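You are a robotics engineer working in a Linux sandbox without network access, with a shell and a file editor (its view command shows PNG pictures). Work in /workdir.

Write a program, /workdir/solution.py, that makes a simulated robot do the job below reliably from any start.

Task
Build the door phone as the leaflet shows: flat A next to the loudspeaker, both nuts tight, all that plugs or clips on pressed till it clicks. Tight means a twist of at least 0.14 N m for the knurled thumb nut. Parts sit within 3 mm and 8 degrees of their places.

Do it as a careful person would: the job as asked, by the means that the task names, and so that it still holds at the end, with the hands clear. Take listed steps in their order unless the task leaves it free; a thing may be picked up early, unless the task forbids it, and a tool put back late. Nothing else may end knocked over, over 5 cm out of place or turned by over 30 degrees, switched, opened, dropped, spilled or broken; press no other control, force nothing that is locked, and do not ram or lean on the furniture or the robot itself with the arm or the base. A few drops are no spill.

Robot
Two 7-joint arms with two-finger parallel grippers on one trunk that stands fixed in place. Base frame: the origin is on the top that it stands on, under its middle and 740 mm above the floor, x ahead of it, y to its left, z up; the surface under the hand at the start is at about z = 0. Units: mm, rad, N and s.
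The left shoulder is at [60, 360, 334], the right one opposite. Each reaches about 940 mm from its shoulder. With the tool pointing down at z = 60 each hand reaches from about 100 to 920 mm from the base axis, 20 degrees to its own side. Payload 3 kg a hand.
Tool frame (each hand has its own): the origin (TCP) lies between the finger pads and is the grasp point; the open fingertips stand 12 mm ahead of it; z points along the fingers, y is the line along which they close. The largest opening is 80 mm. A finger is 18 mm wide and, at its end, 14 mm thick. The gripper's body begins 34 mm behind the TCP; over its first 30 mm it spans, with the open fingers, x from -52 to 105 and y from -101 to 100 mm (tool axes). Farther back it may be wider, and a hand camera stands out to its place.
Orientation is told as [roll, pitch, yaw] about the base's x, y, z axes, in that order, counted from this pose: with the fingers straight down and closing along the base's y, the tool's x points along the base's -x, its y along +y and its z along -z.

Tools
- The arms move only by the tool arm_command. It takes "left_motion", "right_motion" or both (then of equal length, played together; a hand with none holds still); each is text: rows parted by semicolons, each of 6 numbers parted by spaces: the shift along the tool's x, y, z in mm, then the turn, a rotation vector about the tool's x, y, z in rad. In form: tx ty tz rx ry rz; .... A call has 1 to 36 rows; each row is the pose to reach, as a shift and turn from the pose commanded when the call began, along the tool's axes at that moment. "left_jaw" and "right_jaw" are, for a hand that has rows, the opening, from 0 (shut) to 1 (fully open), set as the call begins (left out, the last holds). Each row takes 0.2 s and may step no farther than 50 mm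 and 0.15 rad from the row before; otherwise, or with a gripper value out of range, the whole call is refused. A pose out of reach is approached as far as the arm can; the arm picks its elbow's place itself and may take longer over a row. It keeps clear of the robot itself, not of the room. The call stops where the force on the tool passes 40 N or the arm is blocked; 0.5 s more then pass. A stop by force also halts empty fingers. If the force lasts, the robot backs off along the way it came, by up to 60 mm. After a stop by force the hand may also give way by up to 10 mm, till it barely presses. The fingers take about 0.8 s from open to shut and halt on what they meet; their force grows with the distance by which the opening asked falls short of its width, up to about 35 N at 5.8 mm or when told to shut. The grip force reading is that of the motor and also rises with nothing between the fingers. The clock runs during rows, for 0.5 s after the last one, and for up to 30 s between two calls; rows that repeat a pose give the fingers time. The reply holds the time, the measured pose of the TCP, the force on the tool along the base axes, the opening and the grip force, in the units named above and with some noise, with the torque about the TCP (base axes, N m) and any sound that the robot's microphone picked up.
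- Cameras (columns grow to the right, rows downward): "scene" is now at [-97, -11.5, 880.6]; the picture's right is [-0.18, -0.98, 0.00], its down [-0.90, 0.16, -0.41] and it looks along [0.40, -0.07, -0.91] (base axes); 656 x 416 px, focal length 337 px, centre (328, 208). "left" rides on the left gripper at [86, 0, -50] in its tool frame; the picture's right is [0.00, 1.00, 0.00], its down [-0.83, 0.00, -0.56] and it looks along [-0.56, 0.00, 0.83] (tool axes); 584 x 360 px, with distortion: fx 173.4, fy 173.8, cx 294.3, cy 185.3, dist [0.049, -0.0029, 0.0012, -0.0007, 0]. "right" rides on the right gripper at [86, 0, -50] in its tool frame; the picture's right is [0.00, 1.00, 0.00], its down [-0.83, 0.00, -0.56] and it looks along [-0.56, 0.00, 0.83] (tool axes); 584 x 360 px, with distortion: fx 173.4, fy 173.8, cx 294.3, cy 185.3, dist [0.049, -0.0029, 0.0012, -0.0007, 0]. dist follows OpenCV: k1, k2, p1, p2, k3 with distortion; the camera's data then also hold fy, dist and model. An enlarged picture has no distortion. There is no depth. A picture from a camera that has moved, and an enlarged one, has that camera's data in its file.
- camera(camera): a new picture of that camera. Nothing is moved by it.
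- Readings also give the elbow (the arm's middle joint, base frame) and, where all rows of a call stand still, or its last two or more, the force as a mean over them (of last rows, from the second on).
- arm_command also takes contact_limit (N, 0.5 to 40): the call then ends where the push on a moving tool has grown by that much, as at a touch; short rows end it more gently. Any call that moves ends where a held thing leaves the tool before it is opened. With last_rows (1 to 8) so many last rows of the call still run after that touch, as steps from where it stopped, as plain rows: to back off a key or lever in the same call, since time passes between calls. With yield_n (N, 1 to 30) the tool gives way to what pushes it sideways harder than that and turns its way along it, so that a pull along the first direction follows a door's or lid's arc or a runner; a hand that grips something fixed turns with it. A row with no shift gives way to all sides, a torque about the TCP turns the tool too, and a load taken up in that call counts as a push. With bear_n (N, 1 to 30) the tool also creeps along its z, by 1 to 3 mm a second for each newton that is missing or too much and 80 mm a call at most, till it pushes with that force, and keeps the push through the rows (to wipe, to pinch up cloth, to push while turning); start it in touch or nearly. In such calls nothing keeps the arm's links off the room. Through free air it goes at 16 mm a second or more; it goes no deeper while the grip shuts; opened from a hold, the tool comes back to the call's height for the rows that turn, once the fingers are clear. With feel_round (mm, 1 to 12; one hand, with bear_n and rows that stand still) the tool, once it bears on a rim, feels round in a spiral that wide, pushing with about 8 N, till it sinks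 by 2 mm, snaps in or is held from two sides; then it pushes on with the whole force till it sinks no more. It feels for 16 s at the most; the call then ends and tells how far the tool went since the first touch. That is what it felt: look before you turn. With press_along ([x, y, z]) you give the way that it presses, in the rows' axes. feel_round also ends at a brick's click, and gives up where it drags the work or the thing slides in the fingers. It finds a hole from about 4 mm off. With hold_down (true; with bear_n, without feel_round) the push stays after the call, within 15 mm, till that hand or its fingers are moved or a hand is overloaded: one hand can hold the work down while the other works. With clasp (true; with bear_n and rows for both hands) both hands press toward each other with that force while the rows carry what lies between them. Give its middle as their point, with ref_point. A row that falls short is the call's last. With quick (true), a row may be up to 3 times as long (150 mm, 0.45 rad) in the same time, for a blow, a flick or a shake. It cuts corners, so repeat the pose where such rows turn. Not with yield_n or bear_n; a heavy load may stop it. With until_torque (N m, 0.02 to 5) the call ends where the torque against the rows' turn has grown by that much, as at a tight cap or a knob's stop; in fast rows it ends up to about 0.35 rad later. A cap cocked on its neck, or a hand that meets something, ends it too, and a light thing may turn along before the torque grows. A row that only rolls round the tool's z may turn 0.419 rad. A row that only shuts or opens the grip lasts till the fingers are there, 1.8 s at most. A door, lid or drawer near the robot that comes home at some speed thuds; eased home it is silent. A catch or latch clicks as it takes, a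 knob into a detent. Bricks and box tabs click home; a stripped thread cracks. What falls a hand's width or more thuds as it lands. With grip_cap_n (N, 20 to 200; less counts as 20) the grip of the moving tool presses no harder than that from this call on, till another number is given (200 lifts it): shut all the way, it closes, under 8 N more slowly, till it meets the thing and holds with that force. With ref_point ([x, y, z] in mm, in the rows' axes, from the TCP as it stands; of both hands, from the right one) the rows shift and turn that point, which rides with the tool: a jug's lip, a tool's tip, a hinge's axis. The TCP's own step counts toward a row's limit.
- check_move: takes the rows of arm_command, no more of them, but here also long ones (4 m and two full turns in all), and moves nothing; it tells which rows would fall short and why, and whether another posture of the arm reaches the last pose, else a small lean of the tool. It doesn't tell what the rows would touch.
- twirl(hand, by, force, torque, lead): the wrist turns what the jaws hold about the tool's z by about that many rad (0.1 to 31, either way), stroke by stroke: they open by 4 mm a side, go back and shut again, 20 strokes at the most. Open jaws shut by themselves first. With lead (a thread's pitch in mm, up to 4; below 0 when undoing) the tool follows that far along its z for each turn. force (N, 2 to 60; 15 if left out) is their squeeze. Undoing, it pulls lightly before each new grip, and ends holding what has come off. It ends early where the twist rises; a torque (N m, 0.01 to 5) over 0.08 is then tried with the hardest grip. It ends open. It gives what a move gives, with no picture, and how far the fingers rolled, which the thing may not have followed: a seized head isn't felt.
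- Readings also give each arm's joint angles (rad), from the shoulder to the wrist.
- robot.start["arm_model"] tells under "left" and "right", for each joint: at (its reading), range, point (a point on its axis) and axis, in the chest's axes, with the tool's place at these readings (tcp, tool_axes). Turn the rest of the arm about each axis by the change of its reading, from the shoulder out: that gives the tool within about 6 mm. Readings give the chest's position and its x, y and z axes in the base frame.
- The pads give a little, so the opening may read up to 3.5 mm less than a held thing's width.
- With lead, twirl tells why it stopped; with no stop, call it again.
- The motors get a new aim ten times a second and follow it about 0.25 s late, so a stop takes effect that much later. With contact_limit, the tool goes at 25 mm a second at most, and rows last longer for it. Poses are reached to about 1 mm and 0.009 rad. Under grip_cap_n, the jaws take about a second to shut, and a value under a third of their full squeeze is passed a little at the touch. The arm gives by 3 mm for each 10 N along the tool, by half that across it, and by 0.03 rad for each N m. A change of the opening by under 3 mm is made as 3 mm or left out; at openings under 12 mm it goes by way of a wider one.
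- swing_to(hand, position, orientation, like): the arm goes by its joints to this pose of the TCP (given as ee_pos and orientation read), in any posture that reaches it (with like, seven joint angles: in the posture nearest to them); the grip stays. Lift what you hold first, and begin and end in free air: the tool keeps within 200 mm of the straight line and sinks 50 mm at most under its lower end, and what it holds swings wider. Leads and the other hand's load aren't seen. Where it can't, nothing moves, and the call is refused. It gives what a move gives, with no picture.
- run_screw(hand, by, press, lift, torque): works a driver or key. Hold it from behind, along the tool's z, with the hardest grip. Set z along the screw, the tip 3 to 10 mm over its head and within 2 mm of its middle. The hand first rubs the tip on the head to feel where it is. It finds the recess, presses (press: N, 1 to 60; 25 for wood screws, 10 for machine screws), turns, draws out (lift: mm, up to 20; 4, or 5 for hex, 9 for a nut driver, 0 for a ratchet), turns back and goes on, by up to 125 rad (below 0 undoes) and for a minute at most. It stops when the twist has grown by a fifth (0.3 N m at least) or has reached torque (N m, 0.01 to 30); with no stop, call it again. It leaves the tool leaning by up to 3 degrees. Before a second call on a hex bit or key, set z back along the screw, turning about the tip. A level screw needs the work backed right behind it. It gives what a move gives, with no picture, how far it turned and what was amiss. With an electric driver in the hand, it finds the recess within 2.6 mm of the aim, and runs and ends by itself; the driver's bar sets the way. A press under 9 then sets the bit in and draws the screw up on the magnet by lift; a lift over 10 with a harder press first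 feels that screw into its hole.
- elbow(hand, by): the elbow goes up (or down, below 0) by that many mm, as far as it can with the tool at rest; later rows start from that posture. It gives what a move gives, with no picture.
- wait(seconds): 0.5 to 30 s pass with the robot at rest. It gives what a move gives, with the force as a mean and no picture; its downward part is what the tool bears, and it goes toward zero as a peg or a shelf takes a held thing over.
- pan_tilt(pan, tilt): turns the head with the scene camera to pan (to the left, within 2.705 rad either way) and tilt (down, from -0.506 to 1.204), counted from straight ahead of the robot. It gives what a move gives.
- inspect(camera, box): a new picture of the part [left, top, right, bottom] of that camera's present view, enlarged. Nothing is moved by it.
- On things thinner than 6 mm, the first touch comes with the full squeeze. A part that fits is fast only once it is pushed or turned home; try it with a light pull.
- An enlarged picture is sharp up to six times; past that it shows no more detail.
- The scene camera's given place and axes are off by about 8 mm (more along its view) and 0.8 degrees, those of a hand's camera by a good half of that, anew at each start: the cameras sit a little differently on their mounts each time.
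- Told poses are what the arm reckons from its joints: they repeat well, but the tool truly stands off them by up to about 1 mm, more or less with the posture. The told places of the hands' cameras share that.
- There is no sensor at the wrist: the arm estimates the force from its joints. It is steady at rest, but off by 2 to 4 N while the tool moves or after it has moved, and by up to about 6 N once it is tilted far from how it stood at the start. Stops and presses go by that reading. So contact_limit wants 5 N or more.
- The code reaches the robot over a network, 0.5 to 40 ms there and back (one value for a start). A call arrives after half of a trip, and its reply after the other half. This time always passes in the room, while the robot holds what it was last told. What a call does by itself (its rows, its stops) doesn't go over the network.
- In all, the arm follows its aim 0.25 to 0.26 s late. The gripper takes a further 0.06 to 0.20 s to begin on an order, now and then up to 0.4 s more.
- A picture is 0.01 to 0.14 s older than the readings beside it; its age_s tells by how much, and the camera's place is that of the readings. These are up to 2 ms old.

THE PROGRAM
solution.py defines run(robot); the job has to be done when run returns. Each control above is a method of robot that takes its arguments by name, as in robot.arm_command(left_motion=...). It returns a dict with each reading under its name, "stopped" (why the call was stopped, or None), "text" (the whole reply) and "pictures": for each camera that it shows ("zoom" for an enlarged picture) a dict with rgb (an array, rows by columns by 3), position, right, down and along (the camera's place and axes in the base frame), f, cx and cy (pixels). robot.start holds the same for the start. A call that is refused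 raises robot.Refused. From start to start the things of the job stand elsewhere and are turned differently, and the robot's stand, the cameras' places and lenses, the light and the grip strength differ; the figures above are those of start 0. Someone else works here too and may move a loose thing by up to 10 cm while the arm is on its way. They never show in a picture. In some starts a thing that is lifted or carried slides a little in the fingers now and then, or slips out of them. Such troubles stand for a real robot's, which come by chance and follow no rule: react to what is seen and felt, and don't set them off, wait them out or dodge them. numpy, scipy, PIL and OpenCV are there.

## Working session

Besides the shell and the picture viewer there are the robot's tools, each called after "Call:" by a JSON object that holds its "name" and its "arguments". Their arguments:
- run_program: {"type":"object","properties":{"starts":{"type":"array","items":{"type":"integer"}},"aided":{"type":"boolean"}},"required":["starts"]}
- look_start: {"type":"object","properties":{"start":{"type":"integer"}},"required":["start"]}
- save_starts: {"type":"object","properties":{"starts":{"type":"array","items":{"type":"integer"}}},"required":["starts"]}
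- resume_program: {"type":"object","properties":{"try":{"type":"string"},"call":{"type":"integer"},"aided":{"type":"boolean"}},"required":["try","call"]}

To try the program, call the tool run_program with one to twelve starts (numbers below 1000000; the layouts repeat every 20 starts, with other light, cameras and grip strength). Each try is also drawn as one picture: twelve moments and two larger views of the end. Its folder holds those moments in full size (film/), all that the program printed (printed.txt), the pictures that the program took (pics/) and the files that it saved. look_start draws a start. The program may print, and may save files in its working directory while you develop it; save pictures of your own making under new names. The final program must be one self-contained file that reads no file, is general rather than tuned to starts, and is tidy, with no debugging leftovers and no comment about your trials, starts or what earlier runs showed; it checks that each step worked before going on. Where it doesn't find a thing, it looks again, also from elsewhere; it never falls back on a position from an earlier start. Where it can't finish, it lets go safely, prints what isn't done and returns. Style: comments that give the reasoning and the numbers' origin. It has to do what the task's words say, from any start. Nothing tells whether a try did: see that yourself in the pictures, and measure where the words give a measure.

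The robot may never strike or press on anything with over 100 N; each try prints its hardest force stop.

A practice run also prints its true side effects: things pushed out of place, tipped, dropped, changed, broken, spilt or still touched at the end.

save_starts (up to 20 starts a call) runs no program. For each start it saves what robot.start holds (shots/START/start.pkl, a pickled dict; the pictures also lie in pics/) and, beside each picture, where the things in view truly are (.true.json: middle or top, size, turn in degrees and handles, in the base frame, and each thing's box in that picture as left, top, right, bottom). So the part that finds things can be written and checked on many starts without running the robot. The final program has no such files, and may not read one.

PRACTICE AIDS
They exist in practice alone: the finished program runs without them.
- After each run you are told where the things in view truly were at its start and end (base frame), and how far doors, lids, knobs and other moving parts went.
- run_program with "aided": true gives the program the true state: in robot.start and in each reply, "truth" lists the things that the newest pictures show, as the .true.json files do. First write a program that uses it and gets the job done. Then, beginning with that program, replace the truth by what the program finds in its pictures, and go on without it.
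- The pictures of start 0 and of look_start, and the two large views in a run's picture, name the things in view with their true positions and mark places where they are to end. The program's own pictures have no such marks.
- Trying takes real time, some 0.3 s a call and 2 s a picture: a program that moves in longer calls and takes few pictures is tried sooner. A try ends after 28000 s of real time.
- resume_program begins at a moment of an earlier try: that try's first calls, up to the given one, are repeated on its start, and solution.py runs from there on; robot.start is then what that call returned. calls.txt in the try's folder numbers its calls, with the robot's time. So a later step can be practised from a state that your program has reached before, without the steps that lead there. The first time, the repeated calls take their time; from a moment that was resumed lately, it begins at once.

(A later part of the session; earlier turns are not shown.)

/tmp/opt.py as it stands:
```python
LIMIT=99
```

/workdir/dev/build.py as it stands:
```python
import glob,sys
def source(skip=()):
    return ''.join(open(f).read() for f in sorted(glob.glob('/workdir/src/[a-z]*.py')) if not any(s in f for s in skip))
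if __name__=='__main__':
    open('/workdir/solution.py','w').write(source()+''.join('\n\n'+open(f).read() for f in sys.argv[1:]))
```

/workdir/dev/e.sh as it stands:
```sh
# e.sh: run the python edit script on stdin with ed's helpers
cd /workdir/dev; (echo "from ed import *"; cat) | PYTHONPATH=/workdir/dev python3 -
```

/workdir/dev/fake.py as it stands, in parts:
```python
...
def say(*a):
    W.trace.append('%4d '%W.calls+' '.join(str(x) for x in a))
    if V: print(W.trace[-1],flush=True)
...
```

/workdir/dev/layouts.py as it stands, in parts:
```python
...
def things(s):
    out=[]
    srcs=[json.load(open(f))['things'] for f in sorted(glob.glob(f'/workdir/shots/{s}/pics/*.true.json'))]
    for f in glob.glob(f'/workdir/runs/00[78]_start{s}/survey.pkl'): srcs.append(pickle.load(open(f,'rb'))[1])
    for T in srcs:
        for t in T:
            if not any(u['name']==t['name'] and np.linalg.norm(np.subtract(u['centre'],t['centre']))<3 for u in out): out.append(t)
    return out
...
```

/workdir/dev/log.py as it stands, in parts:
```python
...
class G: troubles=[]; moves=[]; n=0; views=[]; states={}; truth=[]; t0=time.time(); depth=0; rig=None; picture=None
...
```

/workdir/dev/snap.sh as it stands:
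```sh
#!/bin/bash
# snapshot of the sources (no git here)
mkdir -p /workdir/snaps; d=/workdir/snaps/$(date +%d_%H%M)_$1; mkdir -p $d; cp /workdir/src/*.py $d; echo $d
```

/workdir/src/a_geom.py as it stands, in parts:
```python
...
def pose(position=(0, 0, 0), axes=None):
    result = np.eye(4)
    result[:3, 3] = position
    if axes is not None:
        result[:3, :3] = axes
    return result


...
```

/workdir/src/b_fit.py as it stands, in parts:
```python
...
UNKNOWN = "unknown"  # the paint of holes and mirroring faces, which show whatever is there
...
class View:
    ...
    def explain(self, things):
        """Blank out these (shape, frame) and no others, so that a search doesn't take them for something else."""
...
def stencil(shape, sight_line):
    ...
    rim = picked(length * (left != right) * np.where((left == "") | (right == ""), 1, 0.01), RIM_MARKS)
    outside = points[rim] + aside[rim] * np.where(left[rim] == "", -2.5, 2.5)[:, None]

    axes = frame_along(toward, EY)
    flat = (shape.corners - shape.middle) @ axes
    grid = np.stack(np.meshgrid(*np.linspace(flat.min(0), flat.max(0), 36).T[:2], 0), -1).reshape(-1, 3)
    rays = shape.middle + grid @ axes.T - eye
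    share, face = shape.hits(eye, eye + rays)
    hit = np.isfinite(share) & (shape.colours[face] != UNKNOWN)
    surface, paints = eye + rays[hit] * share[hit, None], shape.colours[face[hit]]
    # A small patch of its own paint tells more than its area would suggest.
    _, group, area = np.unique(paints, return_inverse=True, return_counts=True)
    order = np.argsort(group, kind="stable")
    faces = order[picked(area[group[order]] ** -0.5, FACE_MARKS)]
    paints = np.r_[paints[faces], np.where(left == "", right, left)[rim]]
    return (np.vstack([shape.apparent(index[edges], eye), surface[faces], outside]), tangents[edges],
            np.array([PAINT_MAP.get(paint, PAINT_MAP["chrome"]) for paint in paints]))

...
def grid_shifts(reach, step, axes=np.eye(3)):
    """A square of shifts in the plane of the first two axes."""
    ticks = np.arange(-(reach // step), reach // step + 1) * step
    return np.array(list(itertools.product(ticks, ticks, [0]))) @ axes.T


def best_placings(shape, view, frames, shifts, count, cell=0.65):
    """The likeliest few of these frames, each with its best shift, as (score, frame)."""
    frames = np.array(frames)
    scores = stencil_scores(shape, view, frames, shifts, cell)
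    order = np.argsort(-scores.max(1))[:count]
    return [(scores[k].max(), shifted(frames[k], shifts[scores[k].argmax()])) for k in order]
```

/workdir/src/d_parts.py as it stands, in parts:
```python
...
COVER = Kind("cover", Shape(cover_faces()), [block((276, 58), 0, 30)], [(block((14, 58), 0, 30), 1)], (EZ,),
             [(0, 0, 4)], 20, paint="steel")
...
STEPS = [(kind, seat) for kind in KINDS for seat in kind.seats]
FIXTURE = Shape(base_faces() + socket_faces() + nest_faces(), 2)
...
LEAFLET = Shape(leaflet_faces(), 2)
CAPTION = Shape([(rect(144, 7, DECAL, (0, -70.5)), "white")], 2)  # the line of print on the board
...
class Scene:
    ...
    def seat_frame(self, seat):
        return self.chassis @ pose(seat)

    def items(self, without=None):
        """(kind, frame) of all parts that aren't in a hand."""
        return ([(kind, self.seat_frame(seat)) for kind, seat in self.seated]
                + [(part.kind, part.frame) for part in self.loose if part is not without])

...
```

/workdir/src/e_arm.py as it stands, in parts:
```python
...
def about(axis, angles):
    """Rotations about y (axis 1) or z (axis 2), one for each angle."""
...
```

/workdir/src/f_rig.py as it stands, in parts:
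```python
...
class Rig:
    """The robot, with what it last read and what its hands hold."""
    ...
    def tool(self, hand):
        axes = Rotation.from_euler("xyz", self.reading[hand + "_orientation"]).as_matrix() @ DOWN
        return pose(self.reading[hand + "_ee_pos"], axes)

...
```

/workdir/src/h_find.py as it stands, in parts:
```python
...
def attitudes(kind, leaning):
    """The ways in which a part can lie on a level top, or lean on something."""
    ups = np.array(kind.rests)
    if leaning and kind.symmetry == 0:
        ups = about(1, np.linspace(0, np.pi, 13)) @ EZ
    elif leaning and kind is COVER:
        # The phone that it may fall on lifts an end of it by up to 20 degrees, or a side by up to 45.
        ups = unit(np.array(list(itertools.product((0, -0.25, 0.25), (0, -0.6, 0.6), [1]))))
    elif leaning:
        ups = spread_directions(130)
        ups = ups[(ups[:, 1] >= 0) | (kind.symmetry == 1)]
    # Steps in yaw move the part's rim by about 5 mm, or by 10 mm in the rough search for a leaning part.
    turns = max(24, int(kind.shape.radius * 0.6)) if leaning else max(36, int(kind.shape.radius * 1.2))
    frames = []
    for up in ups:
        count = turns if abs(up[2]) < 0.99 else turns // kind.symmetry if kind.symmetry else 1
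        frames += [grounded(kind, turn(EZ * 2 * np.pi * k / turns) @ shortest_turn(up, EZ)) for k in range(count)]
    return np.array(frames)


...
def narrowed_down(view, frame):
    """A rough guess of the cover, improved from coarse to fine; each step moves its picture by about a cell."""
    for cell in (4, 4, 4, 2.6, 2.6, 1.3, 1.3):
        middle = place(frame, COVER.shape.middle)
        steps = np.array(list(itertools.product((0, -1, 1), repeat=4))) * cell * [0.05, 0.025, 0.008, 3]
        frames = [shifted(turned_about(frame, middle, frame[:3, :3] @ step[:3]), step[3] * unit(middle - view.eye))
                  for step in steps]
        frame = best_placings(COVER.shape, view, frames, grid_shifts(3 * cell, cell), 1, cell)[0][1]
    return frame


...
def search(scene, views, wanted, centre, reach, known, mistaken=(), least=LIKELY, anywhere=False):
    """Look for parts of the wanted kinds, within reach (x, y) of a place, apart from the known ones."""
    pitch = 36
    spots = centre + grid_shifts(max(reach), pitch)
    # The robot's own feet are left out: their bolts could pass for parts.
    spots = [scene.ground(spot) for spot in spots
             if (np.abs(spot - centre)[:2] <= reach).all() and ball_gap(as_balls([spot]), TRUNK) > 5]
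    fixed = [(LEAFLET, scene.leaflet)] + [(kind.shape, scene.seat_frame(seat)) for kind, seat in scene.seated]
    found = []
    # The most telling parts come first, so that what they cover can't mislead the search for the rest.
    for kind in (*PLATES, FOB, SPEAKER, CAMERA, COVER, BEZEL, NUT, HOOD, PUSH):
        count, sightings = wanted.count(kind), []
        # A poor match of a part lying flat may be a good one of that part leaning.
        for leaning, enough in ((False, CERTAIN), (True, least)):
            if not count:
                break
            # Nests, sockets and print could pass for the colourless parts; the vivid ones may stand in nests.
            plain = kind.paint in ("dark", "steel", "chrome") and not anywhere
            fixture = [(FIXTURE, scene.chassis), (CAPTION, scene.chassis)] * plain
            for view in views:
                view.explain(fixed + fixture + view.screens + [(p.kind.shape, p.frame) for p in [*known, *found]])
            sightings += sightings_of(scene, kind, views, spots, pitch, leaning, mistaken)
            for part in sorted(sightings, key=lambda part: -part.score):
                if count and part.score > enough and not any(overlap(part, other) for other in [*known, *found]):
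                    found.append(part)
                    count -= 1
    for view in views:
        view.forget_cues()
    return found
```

View /workdir/v/a.png

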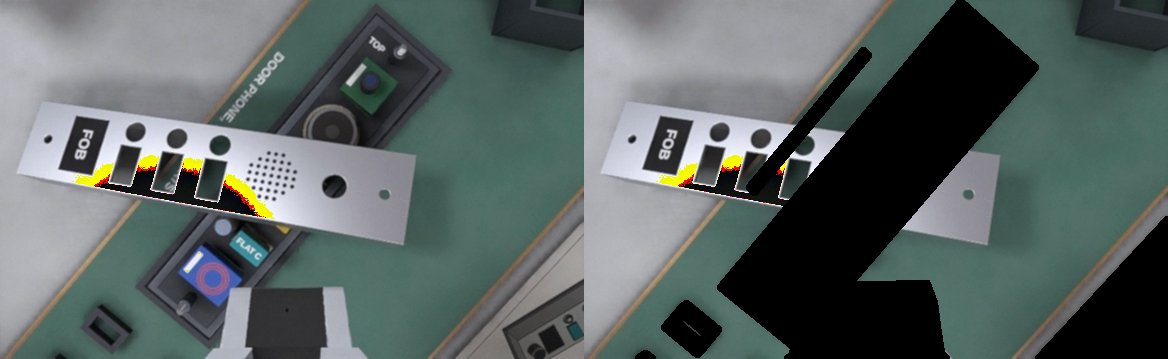

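```bash
cd /workdir && cat src/c_shapes.py | sed -n 1,132p; grep -n "class Shape" -A95 src/a_geom.py
```

```text
# ---------------------------------------------------------------------------
# What the things look like. All sizes were measured in enlarged pictures.
# A part's frame has its origin under its foot and is turned as the chassis is
# when the part sits right: x runs from the TOP end down the door phone.
# ---------------------------------------------------------------------------

CAMERA_X, SPEAKER_X, FLATS_X, FOB_X, STUD_X = -90, -48, (-8, 24, 56), 92, 122
PLATE_Y, PUSH_Y = 9, -15.5
BOARD_SIZE, BOARD_TOP = (720, 270), 9.0
DECAL = 0.05  # prints lie this much above their face


def solid(outline, size, low, high, colour, at=(0, 0)):
    return sweep(colour, outline(*size, low, at), colour, outline(*size, high, at), colour)


def socket(outline, outer, inner, floor, top, colour, at, lead=0.0):
    """A wall round a hole, with a bevel that leads into it."""
    mouth = [outline(*np.add(inner, 2 * lead), top, at), colour] if lead else []
    return sweep(outline(*outer, floor, at), colour, outline(*outer, top, at), colour, *mouth,
                 outline(*inner, top - 1.2 * lead, at), colour, outline(*inner, floor, at))


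def base_faces():
    return solid(rect, (284, 66), 0, 4, "dark") + solid(rect, (270, 52), 4, 10, "dark")


def socket_faces():
    faces = (socket(rect, (27, 27), (20.7, 20.7), 10, 16, "cream", (CAMERA_X, 0), 1)
             + socket(ring, (43.2,), (37,), 10, 15, "cream", (SPEAKER_X, 0), 1)
             + socket(rect, (25, 33), (18.7, 26.7), 10, 16, "cream", (FOB_X, 0), 1))
    for x in FLATS_X:
        faces += socket(rect, (16, 28), (11.6, 23.7), 10, 18, "cream", (x, PLATE_Y), 1)
        faces += socket(ring, (14.2,), (8.6,), 10, 18, "cream", (x, PUSH_Y), 1)
    for at in ((-STUD_X, 0), (STUD_X, 0)):
        faces += sweep(ring(9.6, 10, at), "dark", ring(9.6, 31, at), "dark", ring(5, 31, at), "steel",
                       ring(5, 40.5, at), "steel", ring(3, 42, at), "steel")
    return faces


def camera_faces():
    return (solid(rect, (20, 20), 0, 5, "dark") + solid(rect, (30, 30), 5, 17, "green")
            + sweep(ring(13.9, 17), "dark", ring(13.9, 28.3), "dark", ring(12.5, 29), "dark", ring(8, 29.2), "glass")
            + [(rect(18, 4, 17 + DECAL, (0, -12)), "white")])


def speaker_faces():
    return sweep("steel", ring(36, 0), "steel", ring(36, 15), "steel", ring(31, 15), "dark", ring(10, 15), "grey")


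def fob_faces():
    # From afar the coil's three turns blur into one band.
    coil = sweep(ring(24.3, 19 + DECAL, (0, 3)), UNKNOWN, ring(13.8, 19 + DECAL, (0, 3)))
    return (solid(rect, (18, 26), 0, 5, "dark") + solid(rect, (28, 40), 5, 19, "blue") + coil
            + [(rect(18, 4, 19 + DECAL, (0, -16)), "white")])


def plate_faces(colour):
    return solid(rect, (11, 23), 0, 7, colour) + solid(rect, (14, 26), 7, 25, colour)


def push_faces():
    return sweep("dark", ring(6, 0), "dark", ring(8, 1), "dark", ring(8, 7), "chrome", ring(13, 7), "chrome",
                 ring(13, 25), "chrome", ring(11, 26), UNKNOWN)


def cover_faces():
    top = 30 + DECAL
    holes = [ring(6.6, top, (x, 0)) for x in (-STUD_X, STUD_X)] + [ring(16, top, (CAMERA_X, 0))]
    for x in FLATS_X:
        holes += [rect(16, 28, top, (x, PLATE_Y)), ring(15, top, (x, PUSH_Y))]
    return (sweep("steel", rect(276, 58, 0), UNKNOWN, rect(276, 58, 30), "steel")
            + [(rect(28, 42, top, (FOB_X, 0)), "grey")] + [(hole, UNKNOWN) for hole in holes])


def nut_faces():
    return sweep("black", ring(5.5, 0), "dark", ring(20, 0), "dark", ring(20, 14.5), "dark", ring(19.3, 15), "dark")


def bezel_faces():
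    return sweep("black", ring(15, 0), "dark", ring(26, 0), "dark", ring(26, 11), "dark", ring(24, 12), "dark",
                 ring(18, 12), "glass")


def hood_faces():
    """Three walls 3 mm thick; the side walls slope down toward the open end and have a lead-in below."""
    half = np.array([[32.5, 32.5, 30], [-5, 32.5, 52], [-32.5, 32.5, 52]])
    outside = np.vstack([half, half[::-1] * [1, -1, 1]])
    inside = outside - np.c_[[0, 0, -3, -3, 0, 0], np.sign(outside[:, 1]) * 3, np.zeros(6)]
    high = np.vstack([outside, inside[::-1]])
    throat = high * [1, 1, 0] + 6 * EZ
    low = high * [1, 1, 0] + 1.2 * np.outer(np.sign(high[:, 1]) * (np.arange(12) >= 6), EY)
    strips = [[k, k + 1, 10 - k, 11 - k] for k in range(5)]
    # Grooves set the end wall off from the side walls.
    end_wall = np.array([[-32.5 - DECAL, y, z] for y, z in ((29.7, 0), (-29.7, 0), (-29.5, 52), (29.5, 52))])
    return (sweep(low, "dark", throat, "dark", high) + [(high[strip], "dark") for strip in strips]
            + [(low[strip[::-1]], "dark") for strip in strips] + [(end_wall, "dark")])


# The board's nests for the parts, as (outer size, hole, place), and the chassis' cradle; in the chassis' frame.
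NESTS = ([((30, 38), (19, 27), (-315, -20)), ((32, 32), (21, 21), (-250, -20))]
         + [((20, 20), (8.5, 8.5), (x, 30)) for x in (190, 245, 300)]
         + [((23, 35), (12, 24), (x, -35)) for x in (190, 245, 300)])
NEST_HEIGHT, CRADLE, BOARD_MIDDLE = 8, (297, 79), (0, 50)


def nest_faces():
    faces = socket(rect, CRADLE, (287, 69), 0, 4, "dark", (0, 0))
    for outer, hole, at in NESTS:
        faces += socket(rect, outer, hole, 0, NEST_HEIGHT, "dark", at)
    return faces


# The leaflet is a sheet that leans back at 60 degrees; its frame lies on the table, in the sheet's plane.
LEAFLET_SIZE, LEAFLET_SHEET = (420, 300), pose(axes=turn(EX * np.pi / 3))


def leaflet_faces():
    """The sheet, and the boldest patches in its drawing of the finished phone."""
    faces = [(rect(*LEAFLET_SIZE, 0, (0, 155)), "white"), (rect(182, 42, DECAL, (100, 50)), "grey"),
             (rect(18, 27, 2 * DECAL, (160, 50)), "dark"), (ring(16, 2 * DECAL, (42, 50)), "glass")]
    faces += [(rect(10, 18, 2 * DECAL, (x, 55.5)), colour) for x, colour in ((95, "red"), (116, "yellow"), (136, "teal"))]
    return [(place(LEAFLET_SHEET, corners), colour) for corners, colour in faces]


# The strokes of the word FLAT on a name plate, in mm along and across the line of text.
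LETTERING = np.array([[-9.9, -2, -9.9, 2], [-9.9, 1.85, -7.3, 1.85], [-9.9, -0.15, -7.4, -0.15],
                      [-6, -2, -6, 2], [-6, -1.85, -3.4, -1.85],
                      [-2.5, -2, -0.85, 2], [-0.85, 2, 0.8, -2], [-1.9, -0.75, 0.2, -0.75],
                      [1.4, 1.85, 4.6, 1.85], [3, -2, 3, 2]])
134:class Shape:
135-    """A surface of flat convex faces, and what a camera sees of it. The backing's edges don't count."""
136-
137-    def __init__(self, faces, spacing=1.0, backing=()):
138-        self.faces, self.spacing = faces, spacing
139-        triangles, self.colours, edges = [], [], {}
140-        for corners, colour in [*faces, *backing]:
141-            triangles += [corners[[0, k - 1, k]] for k in range(2, len(corners))]
142-            self.colours += [colour] * (len(corners) - 2)
143-        for corners, colour in faces:
144-            normal = unit(np.cross(corners, np.roll(corners, -1, 0)).sum(0))
145-            for k in range(len(corners)):
146-                ends = corners[k - 1], corners[k]
147-                key = frozenset(tuple(np.round(end, 3)) for end in ends)
148-                edges.setdefault(key, (ends, []))[1].append((normal, colour))
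149-        self.triangles = np.array(triangles)
150-        self.colours = np.array(self.colours)
151-        self.corners = np.unique(self.triangles.reshape(-1, 3), axis=0)
152-        self.middle = (self.corners.min(0) + self.corners.max(0)) / 2
153-        self.radius = np.linalg.norm(self.corners - self.middle, axis=1).max()
154-
155-        self.ends = np.array([ends for ends, _ in edges.values()])
156-        sides = [(met[0], met[-1], len(met)) for _, met in edges.values()]
157-        normals = np.array([[a[0], b[0]] for a, b, _ in sides])
158-        # Facets of a round wall (15 degrees apart) show only as its outline.
159-        crease = np.array([count == 1 or a[1] != b[1] or a[0] @ b[0] < 0.8
160-                           for a, b, count in sides])
161-        fillets = np.array([FILLETS.get(a[1], 0) * (count == 2 and a[1] == b[1]) for a, b, count in sides])
162-        run = self.ends[:, 1] - self.ends[:, 0]
163-        length = np.linalg.norm(run, axis=1)
164-        counts = np.maximum(1, np.round(length / spacing)).astype(int)
165-        self.edge = np.repeat(np.arange(len(counts)), counts)
166-        self.share = np.concatenate([(np.arange(n) + 0.5) / n for n in counts])
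167-        self.points = self.ends[self.edge, 0] + self.share[:, None] * run[self.edge]
168-        self.tangents = unit(run)[self.edge]
169-        self.normals, self.crease, self.fillets = normals[self.edge], crease[self.edge], fillets[self.edge]
170-        self.weights = (length / counts / spacing)[self.edge]
171-
172-    def hits(self, eye, targets):
173-        """First face on the ray from eye to each target: (share of the way, index)."""
174-        a = self.triangles[:, 0] - eye
175-        b, c = self.triangles[:, 1] - eye, self.triangles[:, 2] - eye
176-        normal = np.cross(b - a, c - a)
177-        depth = (a * normal).sum(1)
178-        front = np.flatnonzero(depth < 0)
179-        a, b, c, rays = a[front], b[front], c[front], targets - eye
180-        ray, face = np.nonzero((rays @ np.cross(a, b).T <= 0) & (rays @ np.cross(b, c).T <= 0)
181-                               & (rays @ np.cross(c, a).T <= 0))
182-        face = front[face]
183-        share = depth[face] / np.minimum((rays[ray] * normal[face]).sum(1), -1e-9)
184-        shares, faces = np.full(len(rays), np.inf), np.zeros(len(rays), int)
185-        nearest_last = np.argsort(-share)
186-        shares[ray[nearest_last]], faces[ray[nearest_last]] = share[nearest_last], face[nearest_last]
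187-        return shares, faces
188-
189-    def hides(self, eye, targets, slack=0.4):
190-        return self.hits(eye, targets)[0] < 1 - slack / np.linalg.norm(targets - eye, axis=1)
191-
192-    def visible_edges(self, eye, among=True):
193-        facing = np.einsum("nij,nj->ni", self.normals, eye - self.points) > 0
194-        shown = np.flatnonzero(np.where(self.crease, facing.any(1), facing[:, 0] != facing[:, 1]) & among)
195-        return shown[~self.hides(eye, self.points[shown])]
196-
197-    def apparent(self, index, eye):
198-        """Where these edge points show: a fillet's outline is where the sight grazes it, else its middle."""
199-        points, normals = self.points[index], self.normals[index]
200-        outward, grazing = normals.sum(1), unit(np.cross(self.tangents[index], points - eye))
201-        grazing *= np.sign((grazing * outward).sum(1, keepdims=True))
202-        both_seen = (np.einsum("nij,nj->ni", normals, eye - points) > 0).all(1, keepdims=True)
203-        return points + self.fillets[index, None] * (np.where(both_seen, unit(outward), grazing) - outward)
204-
205-    def colours_seen(self, eye, targets):
206-        """The colour on the ray to each target; "" where it misses the shape."""
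207-        share, index = self.hits(eye, targets)
208-        return np.where(np.isfinite(share), self.colours[index], "")
```

```bash
cd /workdir && bash dev/e.sh <<'EOF'
sub('src/b_fit.py',('''    hit = np.isfinite(share) & (shape.colours[face] != UNKNOWN)
''','''    painted = np.isfinite(share) & (shape.colours[face] != UNKNOWN)
    hit = painted if painted.any() else np.isfinite(share)
'''))
sub('src/h_find.py',('''            fixture = [(FIXTURE, scene.chassis), (CAPTION, scene.chassis)] * plain
            for view in views:
                view.explain(fixed + fixture + view.screens + [(p.kind.shape, p.frame) for p in [*known, *found]])
''','''            things = (seated + [(FIXTURE, scene.chassis), (CAPTION, scene.chassis)] * plain
                      + [(part.kind.shape, part.frame) for part in [*known, *found]])
            for view in views:
                # A cover that leans lies on top of such things.
                view.explain([(LEAFLET, scene.leaflet)] + view.screens + things * (not leaning or kind is not COVER))
'''),('''    fixed = [(LEAFLET, scene.leaflet)] + [(kind.shape, scene.seat_frame(seat)) for kind, seat in scene.seated]
''','''    seated = [(kind.shape, scene.seat_frame(seat)) for kind, seat in scene.seated]
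'''),('''    turns = max(24, int(kind.shape.radius * 0.6)) if leaning else max(36, int(kind.shape.radius * 1.2))
''','''    turns = max(24, int(kind.shape.radius * 0.45)) if leaning else max(36, int(kind.shape.radius * 1.2))
'''),("or by 10 mm in the rough","or by 14 mm in the rough"))
EOF
cd dev && time OPENBLAS_NUM_THREADS=1 python3 t34.py 043_start114 462 505
```

```text
464 round 0.76 [409.  32.  24.] tilt 0 yaw -90 true ([408.0, 32.0, 26.0], 3, -90.0) 1s
467 close 0.72 [408.  32.  25.] tilt 0 yaw -90 true ([408.0, 32.0, 26.0], 3, -90.0) 0s
473 close 0.61 [408.  33.  25.] tilt 0 yaw -90 true ([408.0, 32.0, 26.0], 3, -90.0) 0s
475 close 0.60 [408.  33.  25.] tilt 0 yaw -90 true ([408.0, 32.0, 26.0], 3, -90.0) 1s
488 round 0.70 [292.  -0.  44.] tilt 18 yaw -148 true ([292.0, 0.0, 44.0], 18, -148.0) 2s
495 survey left 0.72 [292.  -0.  43.] tilt 17 yaw -148 true ([292.0, 0.0, 44.0], 18, -148.0) 7s
503 survey right 0.42 [291.   1.  43.] tilt 17 yaw 31 true ([292.0, 0.0, 44.0], 18, -148.0) 7s
505 round 0.35 [-17. 161.  15.] tilt 0 yaw 90 true ([292.0, 0.0, 44.0], 18, -148.0) 2s
real	0m23.443s
user	0m22.801s
sys	0m0.321s
```

```bash
cd /workdir && bash dev/e.sh <<'EOF'
sub('src/h_find.py',('''        frame = best_placings(COVER.shape, view, frames, grid_shifts(3 * cell, cell), 1, cell)[0][1]
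''','''        # Only its holes tell one end from the other.
        frames.append(frame @ pose(axes=about(2, np.pi)))
        frame = best_placings(COVER.shape, view, frames, grid_shifts(3 * cell, cell), 1, cell)[0][1]
'''))
EOF
cd dev && time OPENBLAS_NUM_THREADS=1 python3 t34.py 043_start114 462 505; cat mk.sh log.py x_fall.py both.sh t_b.py
```

```text
464 round 0.76 [409.  32.  24.] tilt 0 yaw -90 true ([408.0, 32.0, 26.0], 3, -90.0) 1s
467 close 0.72 [408.  32.  25.] tilt 0 yaw -90 true ([408.0, 32.0, 26.0], 3, -90.0) 0s
473 close 0.61 [408.  33.  25.] tilt 0 yaw -90 true ([408.0, 32.0, 26.0], 3, -90.0) 0s
475 close 0.60 [408.  33.  25.] tilt 0 yaw -90 true ([408.0, 32.0, 26.0], 3, -90.0) 1s
488 round 0.70 [292.  -0.  44.] tilt 18 yaw -148 true ([292.0, 0.0, 44.0], 18, -148.0) 2s
495 survey left 0.72 [292.  -0.  43.] tilt 17 yaw -148 true ([292.0, 0.0, 44.0], 18, -148.0) 6s
503 survey right 0.66 [291.   0.  44.] tilt 17 yaw -148 true ([292.0, 0.0, 44.0], 18, -148.0) 7s
505 round 0.35 [-17. 161.  15.] tilt 0 yaw 90 true ([292.0, 0.0, 44.0], 18, -148.0) 3s
# mk.sh [LIMIT] [RUN CALL]: build solution.py with the dev wrapper
cd /workdir; echo "LIMIT=${1:-99}" > /tmp/opt.py; [ -n "$2" ] && echo "RESUME=('$2',$3)" >> /tmp/opt.py
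python3 dev/build.py /tmp/opt.py dev/log.py $EXTRA && python3 -m pyflakes solution.py 2>/dev/null | head; wc -l solution.py
# dev wrapper: logs, records views, saves states for resume
import pickle,time,traceback
np.set_printoptions(precision=2,suppress=True,linewidth=170)
class G: troubles=[]; moves=[]; n=0; views=[]; states={}; truth=[]; t0=time.time(); depth=0; rig=None; picture=None
RESUME=globals().get('RESUME'); LIMIT=globals().get('LIMIT',99)
import builtins,sys
LOG=open('log.txt','w')
def say(*a): builtins.print('%4d %4.0f'%(G.n,G.rig.reading['time_s']),'  '*G.depth+' '.join(str(x) for x in a),flush=True,file=LOG)
def print(*a):
    builtins.print(*a); builtins.print(*a,file=LOG,flush=True); e=sys.exc_info()[1]
    if e is not None and not isinstance(e,Trouble): traceback.print_exc(file=LOG)
    if e is not None: G.troubles.append(dict(n=G.n,text=str(e),state=state(G.rig),reading={k:x for k,x in G.rig.reading.items() if k not in('pictures','text','truth')}))
_call=Rig.call
def _c(self,name,**a):
    G.n+=1
    try: r=_call(self,name,**a)
    except Refused as t:
        if name=='swing_to': say('REFUSED swing',a['hand'][0],np.round(a['position']),np.round(a['like'],2),str(t)[41:70] if 'no way there' not in str(t) else '')
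        else: say('REFUSED',str(t)[:150])
        G.moves.append((G.n,name,a,str(t)))
        raise
    if name!='inspect': G.moves.append((G.n,name,a,{k:x for k,x in self.reading.items() if k not in('pictures','text','truth')}))
    if name=='inspect': G.picture=r['pictures']['zoom']; G.truth=r.get('truth') or []
    extra=[l for l in r['text'].split('\n') if not l.startswith(('left_','right_','chest','head ','time','stops so')) and 'joints allow' not in l and name!='inspect']
    if extra:
        h=a.get('hand') or ('left' if 'left_motion' in a else 'right')
        say('>',name[:5],h[0],self.tool(h)[:3,3].round(1),'F',self.force(h),' / '.join(extra).replace('the force on the tool changed by as much as was asked; the commanded pose now lies on the row\'s line','TOUCH')[:260])
    return r
Rig.call=_c
_view=Rig.view
def _v(self,camera,point,half):
    v=_view(self,camera,point,half); P=dict(G.picture); P['rgb']=cv2.imencode('.jpg',P['rgb'],[1,97])[1]
    G.views.append(dict(n=G.n,camera=camera,point=point,half=half,picture=P,frame=v.frame,truth=G.truth,reading={k:x for k,x in self.reading.items() if k not in('pictures','text','truth')},state=state(self)))
    return v
Rig.view=_v
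def pp(p): return None if p is None else dict(p.__dict__,kind=KINDS.index(p.kind))
def state(rig):
    s=rig.scene
    return dict(chassis=s.chassis,leaflet=s.leaflet,loose=[pp(p) for p in s.loose],seated=[(KINDS.index(k),x) for k,x in s.seated],held=pp(rig.held),corr=dict(rig.corrections),gains=dict(rig.gains),lost_at=s.lost_at,failed=list(s.failed))
def restore(rig,d):
    s=rig.scene; P=lambda p:None if p is None else Part(**dict(p,kind=KINDS[p['kind']]))
    s.chassis,s.leaflet,s.loose,s.seated,rig.held,rig.corrections=d['chassis'],d['leaflet'],[P(p) for p in d['loose']],tuple((KINDS[k],x) for k,x in d['seated']),P(d['held']),d['corr']
    rig.gains=d.get('gains') or {h:np.ones(3,np.float32) for h in HANDS}
    s.lost_at,s.failed=d['lost_at'],[f for f in d['failed'] if len(f)==2]
def terr(p):
    n={'name plate A':'red','name plate B':'yellow','name plate C':'teal'}.get(p.kind.name,p.kind.name); c=[t for t in G.truth if n in t['name']]
    if not c: return ''
    t=min(c,key=lambda t:np.linalg.norm(p.middle-t['centre'])); yaw=np.degrees(np.arctan2(p.frame[1,0],p.frame[0,0]))
    return 'err%s tilt %d/%d'%((p.middle-t['centre']).round(1),np.degrees(np.arccos(np.clip(p.frame[2,2],-1,1))),t['tilt'])+(' yaw %d/%d'%(yaw,t['yaw']) if p.kind.symmetry else '')
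def wrap(name,after=None,before=None):
    f=globals()[name]
    def g(*a,**k):
        x=before(*a,**k) if before else None
        r=f(*a,**k)
        if after: after(r,x,*a,**k)
        return r
    globals()[name]=g
def mark(rig,*a,**k): G.states[G.n]=state(rig)
wrap('look_at',lambda r,x,rig,hand,part,afresh:say('look',hand[0],afresh,r,'%.2f'%part.score,part.middle.round(1),'moved %.1f'%np.linalg.norm(part.middle-x),terr(part)),lambda rig,hand,part,afresh:part.middle)
wrap('measure_hold',lambda r,x,rig,view:say('hold %.2f'%rig.held.score,'change',step_between(inverse(x),inverse(rig.held.hold)),terr(rig.held)),lambda rig,view:rig.held.hold)
wrap('measure_chassis',lambda r,x,rig,view:say('chassis',rig.scene.chassis[:3,3],'change',step_between(x,rig.scene.chassis)[:3],'%.2f/%d'%(G.fit.found,G.fit.length)),lambda rig,view:rig.scene.chassis)
wrap('track',lambda r,x,*a,**k:setattr(G,'fit',r))
wrap('close_on',lambda r,x,rig,part,pick:say('gripped',pick.hand[0],'w%.1f/%d'%(rig.opening(pick.hand),pick.width),'open +%.1f'%(pick.opening-pick.width),'lean %d/%d'%(np.degrees(lean(rig.tool(pick.hand))),np.degrees(lean(pick.hold))),pick.hold[:3,3]))
wrap('insert',lambda r,x,rig,home:say('inserted',r,(rig.tool(rig.held.hand)-home)[:3,3],'miss',*G.miss[-4:]))
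wrap('tighten',lambda r,x,*a:say('tight',r))
wrap('sits_right',lambda r,x,rig,hand,part,seat:say('SITS',r,'%.2f'%part.score,place(inverse(rig.scene.seat_frame(seat)),part.frame[:3,3]),terr(part)))
wrap('survey',lambda r,x,sc,*a,**k:say('survey: missing',[k.name for k in missing_kinds(G.rig)],'low',[(p.kind.name,round(float(p.score),2)) for p in sc.loose if p.score<.5]))
for _n in ('take','carry_on','hunt'): wrap(_n,None,mark)
for _n in ('take','set_down','hand_over','seat_part','hunt','press_home','make_room','unscrew'): wrap(_n,None,lambda rig,*a,_n=_n,**k:say('==',_n,a[0].kind.name if a and hasattr(a[0],'kind') else '','(%ds)'%(time.time()-G.t0)))
_feel=Rig.feel
def _f(self,hand,target,*a,**k):
    r=_feel(self,hand,target,*a,**k); G.miss.append((self.tool(hand)-target)[:2,3].round(1)); return r
Rig.feel=_f; G.miss=[]
_press=Rig.press
def _p(self,hand,free,force,home):
    _press(self,hand,free,force,home); say('pressed',force,'F',self.force(hand)-free,'left %.1f'%(self.tool(hand)[2,3]-home[2,3]))
Rig.press=_p
_build=build_in
def build_in(rig,kind,seat):
    if (kind,seat) in rig.scene.seated: return
    if len(rig.scene.seated)>=LIMIT: raise Trouble('limit')
    _build(rig,kind,seat)
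_init=Rig.__init__; _ready=get_ready
def _i(self,robot,scene):
    G.rig=self
    if not RESUME: return _init(self,robot,scene)
    D=pickle.load(open('/workdir/runs/%s/log.pkl'%RESUME[0],'rb')); G.n=RESUME[1]
    self.robot,self.scene,self.reading,self.held,self.clicks=robot,scene,robot.start,None,0
    self.lenses,self.told_mounts=D['lenses'],D['told']; restore(self,D['states'][RESUME[1]])
Rig.__init__=_i
def get_ready(rig):
    if not RESUME: _ready(rig)
_run=run
def run(robot):
    try: _run(robot)
    finally:
        pickle.dump(dict(troubles=G.troubles,moves=G.moves,views=G.views,states=G.states,lenses=G.rig.lenses,told=G.rig.told_mounts),open('log.pkl','wb')); say('end (%ds) cpu %ds %dMB'%(time.time()-G.t0,time.process_time(),__import__('resource').getrusage(0).ru_maxrss//1024))
_take=take; G.fake=0
def take(rig,planner,only_to_move=False):
    if not only_to_move and planner.kind is PUSH and G.fake<2:
        G.fake+=1
        hand=watch(rig,planner.part.middle,190); look_at(rig,hand,planner.part,True)
        raise Cramped('fake')
    return _take(rig,planner,only_to_move)
_tighten=tighten; _sits=sits_right; G.half=0
def tighten(rig,hand,seat):
    if G.half: return _tighten(rig,hand,seat)
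    G.half=1
    lowest = place(rig.scene.seat_frame(seat), [0, 0, 8 + FINGERTIP])
    rig.grip(hand, NUT_SIZE + 2 * LET_GO)
    rig.move(hand, pose(lowest + NUT_RUN * EZ, rig.tool(hand)[:3, :3]), 6)
    rig.call("twirl", hand=hand, by=12, force=30, torque=NUT_TWIST, lead=1)
    rig.slide(hand, backed_off(rig.tool(hand), STANDOFF), 12)
    return False
def sits_right(rig,hand,part,seat):
    r=_sits(rig,hand,part,seat)
    if G.half==1: G.half=2; return False
    return r
cd /workdir/dev; export OPENBLAS_NUM_THREADS=1
python3 ${1:-t_b.py} even > /tmp/even.txt 2>&1 & python3 ${1:-t_b.py} odd > /tmp/odd.txt 2>&1; wait; cat /tmp/even.txt /tmp/odd.txt
# t_b.py NAMES|even|odd : run the finder, print what is amiss, keep all hypotheses
import bn,resource
from bn import *
import lib
names=NAMES[0::2] if sys.argv[1]=='even' else NAMES[1::2] if sys.argv[1]=='odd' else sys.argv[1:]
_s=lib.sightings_of; H=[]
def so(*a):
    r=_s(*a); H.extend(r); return r
lib.sightings_of=so
for name in names:
    sc,V,T=bench(name); t0=time.time(); H.clear()
    F=lib.search(sc,V,[k for k in KINDS for _ in k.seats],place(sc.chassis,[0,23,0]),(200,540),[],least=FAINT); o=[]
    for k in KINDS:
        for p in F:
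            if p.kind is k:
                d,t=err(T,k,p.middle); tilt=np.degrees(np.arccos(np.clip(p.frame[2,2],-1,1)))
                if d>4 or abs(tilt-t['tilt'])>8 or p.score<.52: o.append('%s %.2f'%(k.name.split()[-1][:4],p.score)+('(d%.0f)'%d if d>4 else '')+('(t%d/%d)'%(tilt,t['tilt']) if abs(tilt-t['tilt'])>8 else ''))
        if sum(p.kind is k for p in F)<len(k.seats): o.append('MISSING-'+k.name.split()[-1])
    false=sorted([(round(float(p.score),2),p.kind.name.split()[-1][:4]) for p in H if err(T,p.kind,p.middle)[0]>15],reverse=True)[:2]
    print(name,'%.0fs'%(time.time()-t0),' '.join(o),'| false',*['%s %.2f'%(n,s) for s,n in false],flush=True)
    pickle.dump([(KINDS.index(p.kind),p.frame,p.score,any(p is q for q in F)) for p in H],open(f'/workdir/dev/bench/{name}.hyp','wb'))
print('MB',resource.getrusage(0).ru_maxrss//1024)
real	0m23.310s
user	0m22.812s
sys	0m0.237s
```

```bash
cd /workdir && cat src/f_rig.py
```

```text
# ---------------------------------------------------------------------------
# Moving the robot and taking its pictures
# ---------------------------------------------------------------------------

SWING_HEIGHT = 150.0  # a swing may sink by 50 mm, and the tallest part is 61 mm high
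HOVER, STANDOFF = 95.0, 45.0  # from where a hand takes its first and its last look before it grips
STIFFNESS = 3.3  # N for each mm that the arm gives along the tool
FAST, SLOW = 45.0, 3.0  # mm a row; a touch at the slow pace stays far under 100 N
TOUCH = 7.0  # N; the force reading wanders by up to 4 N while the arm moves
PARKED = {hand: pose([360, 400 * side, 600], DOWN) for hand, side in HANDS.items()}


class Trouble(Exception):
    """A step didn't go as planned."""


class Refused(Trouble):
    """The robot turned a call down, and nothing moved."""


class Slipped(Trouble):
    """A part has fallen out of the fingers."""


class Cramped(Trouble):
    """The fingers have no room beside a part."""


def told_frame(picture):
    axes = np.c_[picture["right"], picture["down"], picture["along"]]
    return pose(picture["position"], Rotation.from_matrix(axes).as_matrix())


def backed_off(tool, distance):
    return shifted(tool, -distance * tool[:3, 2])


def raised(tool, height):
    """The tool drawn back along its fingers to at least that height."""
    return backed_off(tool, max(height - tool[2, 3], 0) / max(-tool[2, 2], 0.6))


class Rig:
    """The robot, with what it last read and what its hands hold."""

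    def __init__(self, robot, scene):
        self.robot, self.scene, self.reading = robot, scene, robot.start
        self.held = None
        self.clicks = 0
        self.lenses = {name: robot.start["pictures"][name] for name in ("scene", *HANDS)}
        self.told_mounts = {hand: inverse(self.tool(hand)) @ told_frame(self.lenses[hand]) for hand in HANDS}
        self.corrections = {hand: np.eye(4) for hand in HANDS}  # of the cameras' mounts, in the tool's frame
        self.gains = {hand: np.ones(3, np.float32) for hand in HANDS}  # of the cameras' red, green and blue

    def call(self, name, **arguments):
        try:
            reply = getattr(self.robot, name)(**arguments)
        except self.robot.Refused as refusal:
            raise Refused(f"the robot refused: {refusal}") from None
        if "left_ee_pos" in reply:
            self.reading = reply
        # A catch snaps as it takes and pops as it lets go.
        heard = "".join(line for line in reply["text"].splitlines() if line.startswith("heard"))
        self.clicks += heard.count("snap") - heard.count("pop")
        return reply

    def tool(self, hand):
        axes = Rotation.from_euler("xyz", self.reading[hand + "_orientation"]).as_matrix() @ DOWN
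        return pose(self.reading[hand + "_ee_pos"], axes)

    def joints(self, hand):
        return np.array(self.reading[hand + "_joint angles"])

    def opening(self, hand):
        return self.reading[hand + "_gripper_width"]

    def force(self, hand):
        return np.array(self.reading[hand + "_wrist_force"])

    def check_hold(self):
        part = self.held
        if part and self.opening(part.hand) < part.width - min(3, part.width / 2):
            self.held, part.frame = None, self.tool(part.hand) @ inverse(part.hold)
            self.scene.lose(part)
            raise Slipped(f"the {part.kind.name} slipped out of the fingers")

    def rows(self, hand, steps, opening=None, **options):
        if opening is not None:
            options[hand + "_jaw"] = float(np.clip(opening / FULL_OPENING, 0, 1))
        options[hand + "_motion"] = ";".join(" ".join(f"{x:.4f}" for x in step) for step in steps)
        reply = self.call("arm_command", **options)
        self.check_hold()
        return reply

    def grip(self, hand, opening):
        """Set the jaws and wait for them."""
        self.rows(hand, np.zeros((3, 6)), opening)

    def slide(self, hand, target, pace=FAST, **options):
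        """Go straight toward a pose; tells whether a force stopped the hand on its way."""
        for _ in range(4):
            way = step_between(self.tool(hand), target)
            count = int(max(np.linalg.norm(way[:3]) / pace, np.linalg.norm(way[3:]) / 0.14)) + 1
            reply = self.rows(hand, [way * (k + 1) / count for k in range(min(count, 36))], **options)
            if reply["stopped"] or count <= 36:
                break
        return bool(reply["stopped"])

    def move(self, hand, target, pace=FAST, **options):
        """Go straight to a pose through free air."""
        for allowed in (0.8, 4):
            if self.slide(hand, target, pace, **options):
                break
            if not differs(self.tool(hand), target, allowed, allowed / 80):
                return
        raise Trouble(f"the {hand} hand didn't get to {target[:3, 3].round()}")

    def feel(self, hand, target, limit=TOUCH):
        """Go slowly toward a pose; tells whether the hand touched something."""
        return self.slide(hand, target, SLOW, contact_limit=limit)

    def creep(self, hand, shift):
        step = np.r_[shift @ self.tool(hand)[:3, :3], 0, 0, 0]
        return self.rows(hand, [step / 2, step, step, step])

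    def press(self, hand, free, force, home):
        """Push down in steps till that force is reached or something clicks; free is the force read before the touch."""
        clicks = self.clicks
        for _ in range(8):
            missing = force - (self.force(hand) - free)[2]
            # Once the hand is well below where it should end, the part is sliding between the pads.
            if missing < 2 or self.clicks > clicks or self.tool(hand)[2, 3] < home[2, 3] - 2:
                return
            if self.creep(hand, -EZ * min(missing / (STIFFNESS + 0.5), 2.5))["stopped"]:
                return

    def ease_off(self, hand, free, direction, clearance=0.0):
        """Take back a push: after a touch the arm's aim lies deeper than the hand, by as much as the arm gives."""
        push = -(self.force(hand) - free) @ direction
        if push > 3 or clearance:
            self.creep(hand, -direction * (max(push, 0) / STIFFNESS + clearance))

    def posture(self, hand, tool, room, near=None, other=None):
        """(cost, joints) for a pose, with the other arm parked unless its joints are given."""
        other_arm = parked_balls(OTHER[hand]) if other is None else obstacle(OTHER[hand], other)
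        return best_posture(hand, tool, room, other_arm, near)

    def load_balls(self, hand):
        """The fingers and what they hold, in the tool's frame."""
        balls = FINGER_BEADS
        if self.held and self.held.hand == hand:
            balls = np.vstack([balls, as_balls(place(inverse(self.held.hold), self.held.kind.shape.points[::20]))])
        return balls

    def swing(self, hand, joints):
        """Go to a posture by the joints; tells whether the controller agreed to it."""
        tool = arm_balls(hand, joints)[3][0]
        angles = Rotation.from_matrix(tool[:3, :3] @ DOWN).as_euler("xyz")
        try:
            reply = self.call("swing_to", hand=hand, position=tool[:3, 3].tolist(), orientation=angles.tolist(),
                              like=joints.tolist())
        except Refused:
            return False
        self.check_hold()
        if reply["stopped"]:
            raise Trouble(f"the {hand} arm was stopped in a swing")
        return True

    def go_by_joints(self, hand, joints):
        """Swings keep a wider margin from the robot than rows do, so rows take over where a swing is refused."""
        start = self.joints(hand)
        for hop in np.linspace(start, joints, int(np.abs(joints - start).max() / 0.6) + 2)[1:]:
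            if self.swing(hand, joints):
                return
            if not self.swing(hand, hop):
                self.move(hand, arm_balls(hand, hop)[3][0])

    def travel(self, hand, target, other=None):
        """Up, over by a swing of the joints, and down to a pose in free air."""
        if other is None:
            self.park(OTHER[hand])
        self.swing_over(hand, target, other)

    def swing_over(self, hand, target, other):
        # Parts that weren't seen yet may stand anywhere on the table.
        room, above = Blocks(self.scene.blocks() + [block((4000, 4000), 0, 40)]), raised(target, SWING_HEIGHT)
        if self.tool(hand)[2, 3] < SWING_HEIGHT - 5:
            self.slide(hand, raised(self.tool(hand), SWING_HEIGHT))
        load, other_arm = self.load_balls(hand), obstacle(OTHER[hand], self.joints(OTHER[hand]))
        ends = [self.posture(hand, above, room, near, other)[1] for near in (None, self.joints(hand))]
        passages = [Passage(hand, self.joints(hand), end, load, room, other_arm) for end in ends if end is not None]
        route = next(filter(None, (passage.route(effort) for effort in range(4) for passage in passages)), None)
        if route is None:
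            raise Trouble(f"the {hand} arm finds no way to {target[:3, 3].round()}")
        for joints in route:
            self.go_by_joints(hand, joints)
        if differs(self.tool(hand), target, 8, 0.04):
            self.move(hand, target)

    def park(self, hand):
        if np.linalg.norm(self.tool(hand)[:3, 3] - PARKED[hand][:3, 3]) > 10:
            self.swing_over(hand, PARKED[hand], self.joints(OTHER[hand]))

    def camera_mount(self, hand):
        return self.corrections[hand] @ self.told_mounts[hand]

    def view(self, camera, point, half):
        """An enlarged picture that reaches so many mm above and below that point."""
        lens = self.lenses[camera]
        whole = View(lens, self.tool(camera) @ self.camera_mount(camera) if camera in HANDS else told_frame(lens))
        # Enlarging past six times shows no more.
        zoom = np.clip(whole.size[1] / (2 * half * whole.scale(point)), 1, 6)
        size = whole.size / zoom
        corner = np.clip(whole.project(point) - size / 2, 0, whole.size - size)
        box = np.round(np.r_[corner, corner + size]).astype(int).tolist()
        picture = self.call("inspect", camera=camera, box=box)["pictures"]["zoom"]
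        if camera not in HANDS:
            return View(picture, told_frame(picture))
        tool = self.tool(camera)
        view = View(picture, tool @ self.corrections[camera] @ inverse(tool) @ told_frame(picture))
        view.rgb *= self.gains[camera]
        view.screens = [(finger_shape(self.opening(hand)), self.tool(hand)) for hand in HANDS
                        if np.linalg.norm(self.tool(hand)[:3, 3] - tool[:3, 3]) < 150]
        return view


@functools.lru_cache(maxsize=None)
def parked_balls(hand):
    joints = best_posture(hand, PARKED[hand], Blocks([TABLE]), TRUNK[:1])[1]
    return obstacle(hand, joints)
```

```bash
cd /workdir && cat > dev/x_drop.py <<'EOF'
# dev only: let go of held parts at random moments, to test the recovery
import random
G.rnd=None; G.plan={}; G.held_calls=0; G.last_step=-1
_call2=Rig.call
def _d(self,name,**a):
    if G.rnd is None:
        G.rnd=random.Random(int(self.robot.start['pictures']['scene']['rgb'].sum())+SEED)
        G.plan={k:G.rnd.randint(2,9) for k,(kind,_) in enumerate(STEPS) if G.rnd.random()<ODDS.get(kind.name,ODDS[''])}
        say('PLAN drops',{STEPS[k][0].name+str(k):n for k,n in G.plan.items()})
    step=len(self.scene.seated)
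    if step!=G.last_step: G.last_step,G.held_calls=step,0
    p=self.held
    if p and step in G.plan and name in('arm_command','swing_to') and not any(k in a for k in('contact_limit','bear_n','left_jaw','right_jaw')) and self.tool(p.hand)[2,3]>60 \
            and np.linalg.norm(self.tool('left')[:3,3]-self.tool('right')[:3,3])>60:
        G.held_calls+=1
        if G.held_calls>=G.plan[step]:
            del G.plan[step]; h=p.hand; say('DROP',p.kind.name,self.tool(h)[:3,3].round()); z='0 0 0 0 0 0'
            _call2(self,'arm_command',**{h+'_motion':';'.join([z]*5),h+'_jaw':min(1,(p.width+14)/80)})
            _call2(self,'arm_command',**{h+'_motion':';'.join([z]*5),h+'_jaw':0})
    return _call2(self,name,**a)
Rig.call=_d
EOF
cat > /tmp/drop1.py <<'EOF'
SEED=1; ODDS={'':0.2,'cover':1.0,'rain hood':0.5}
EOF
bash dev/snap.sh cover_lean
cd dev; export OPENBLAS_NUM_THREADS=1; (timeout 560 python3 fake.py 100 106 .6 .3 > /tmp/f1.txt 2>&1 &) ; timeout 560 python3 fake.py 106 112 .6 .3 > /tmp/f2.txt 2>&1; sleep 5; cat /tmp/f1.txt /tmp/f2.txt
```

```text
/workdir/snaps/03_0302_cover_lean
seed 100 fails 0 calls 469 swings 113 round 0 shoves 2 120s
seed 101 fails 0 calls 400 swings 97 round 0 shoves 0 87s
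seed 102 fails 0 calls 491 swings 108 round 0 shoves 0 90s
103/6 bell push ok calls 328 66s [] ['DROP bell push [ 390. -274.  150.] -> [ 393. -368.   22.]'] []
seed 103 fails 0 calls 738 swings 152 round 0 shoves 0 251s
seed 106 fails 0 calls 425 swings 95 round 0 shoves 0 68s
seed 107 fails 0 calls 462 swings 104 round 0 shoves 3 95s
seed 108 fails 0 calls 426 swings 97 round 0 shoves 1 81s
109/5 name plate C ok calls 17 1s [('rows', -2.4)] ['MOVED name plate C [ 305. -111.   22.] -> [ 305. -111.   22.]'] []
seed 109 fails 0 calls 375 swings 81 round 1 shoves 0 95s
110/10 thumb nut ok calls 47 10s [] ['MOVED thumb nut [ 435. -230.   17.] -> [ 455. -167.   17.]'] ["the right hand didn't get hold of the thumb nut"]
seed 110 fails 0 calls 414 swings 90 round 0 shoves 1 84s
```

```bash
cd /workdir && pkill -f fake.py; EXTRA="/tmp/drop1.py dev/x_drop.py" bash dev/mk.sh 99
```

```text
2945 solution.py
```

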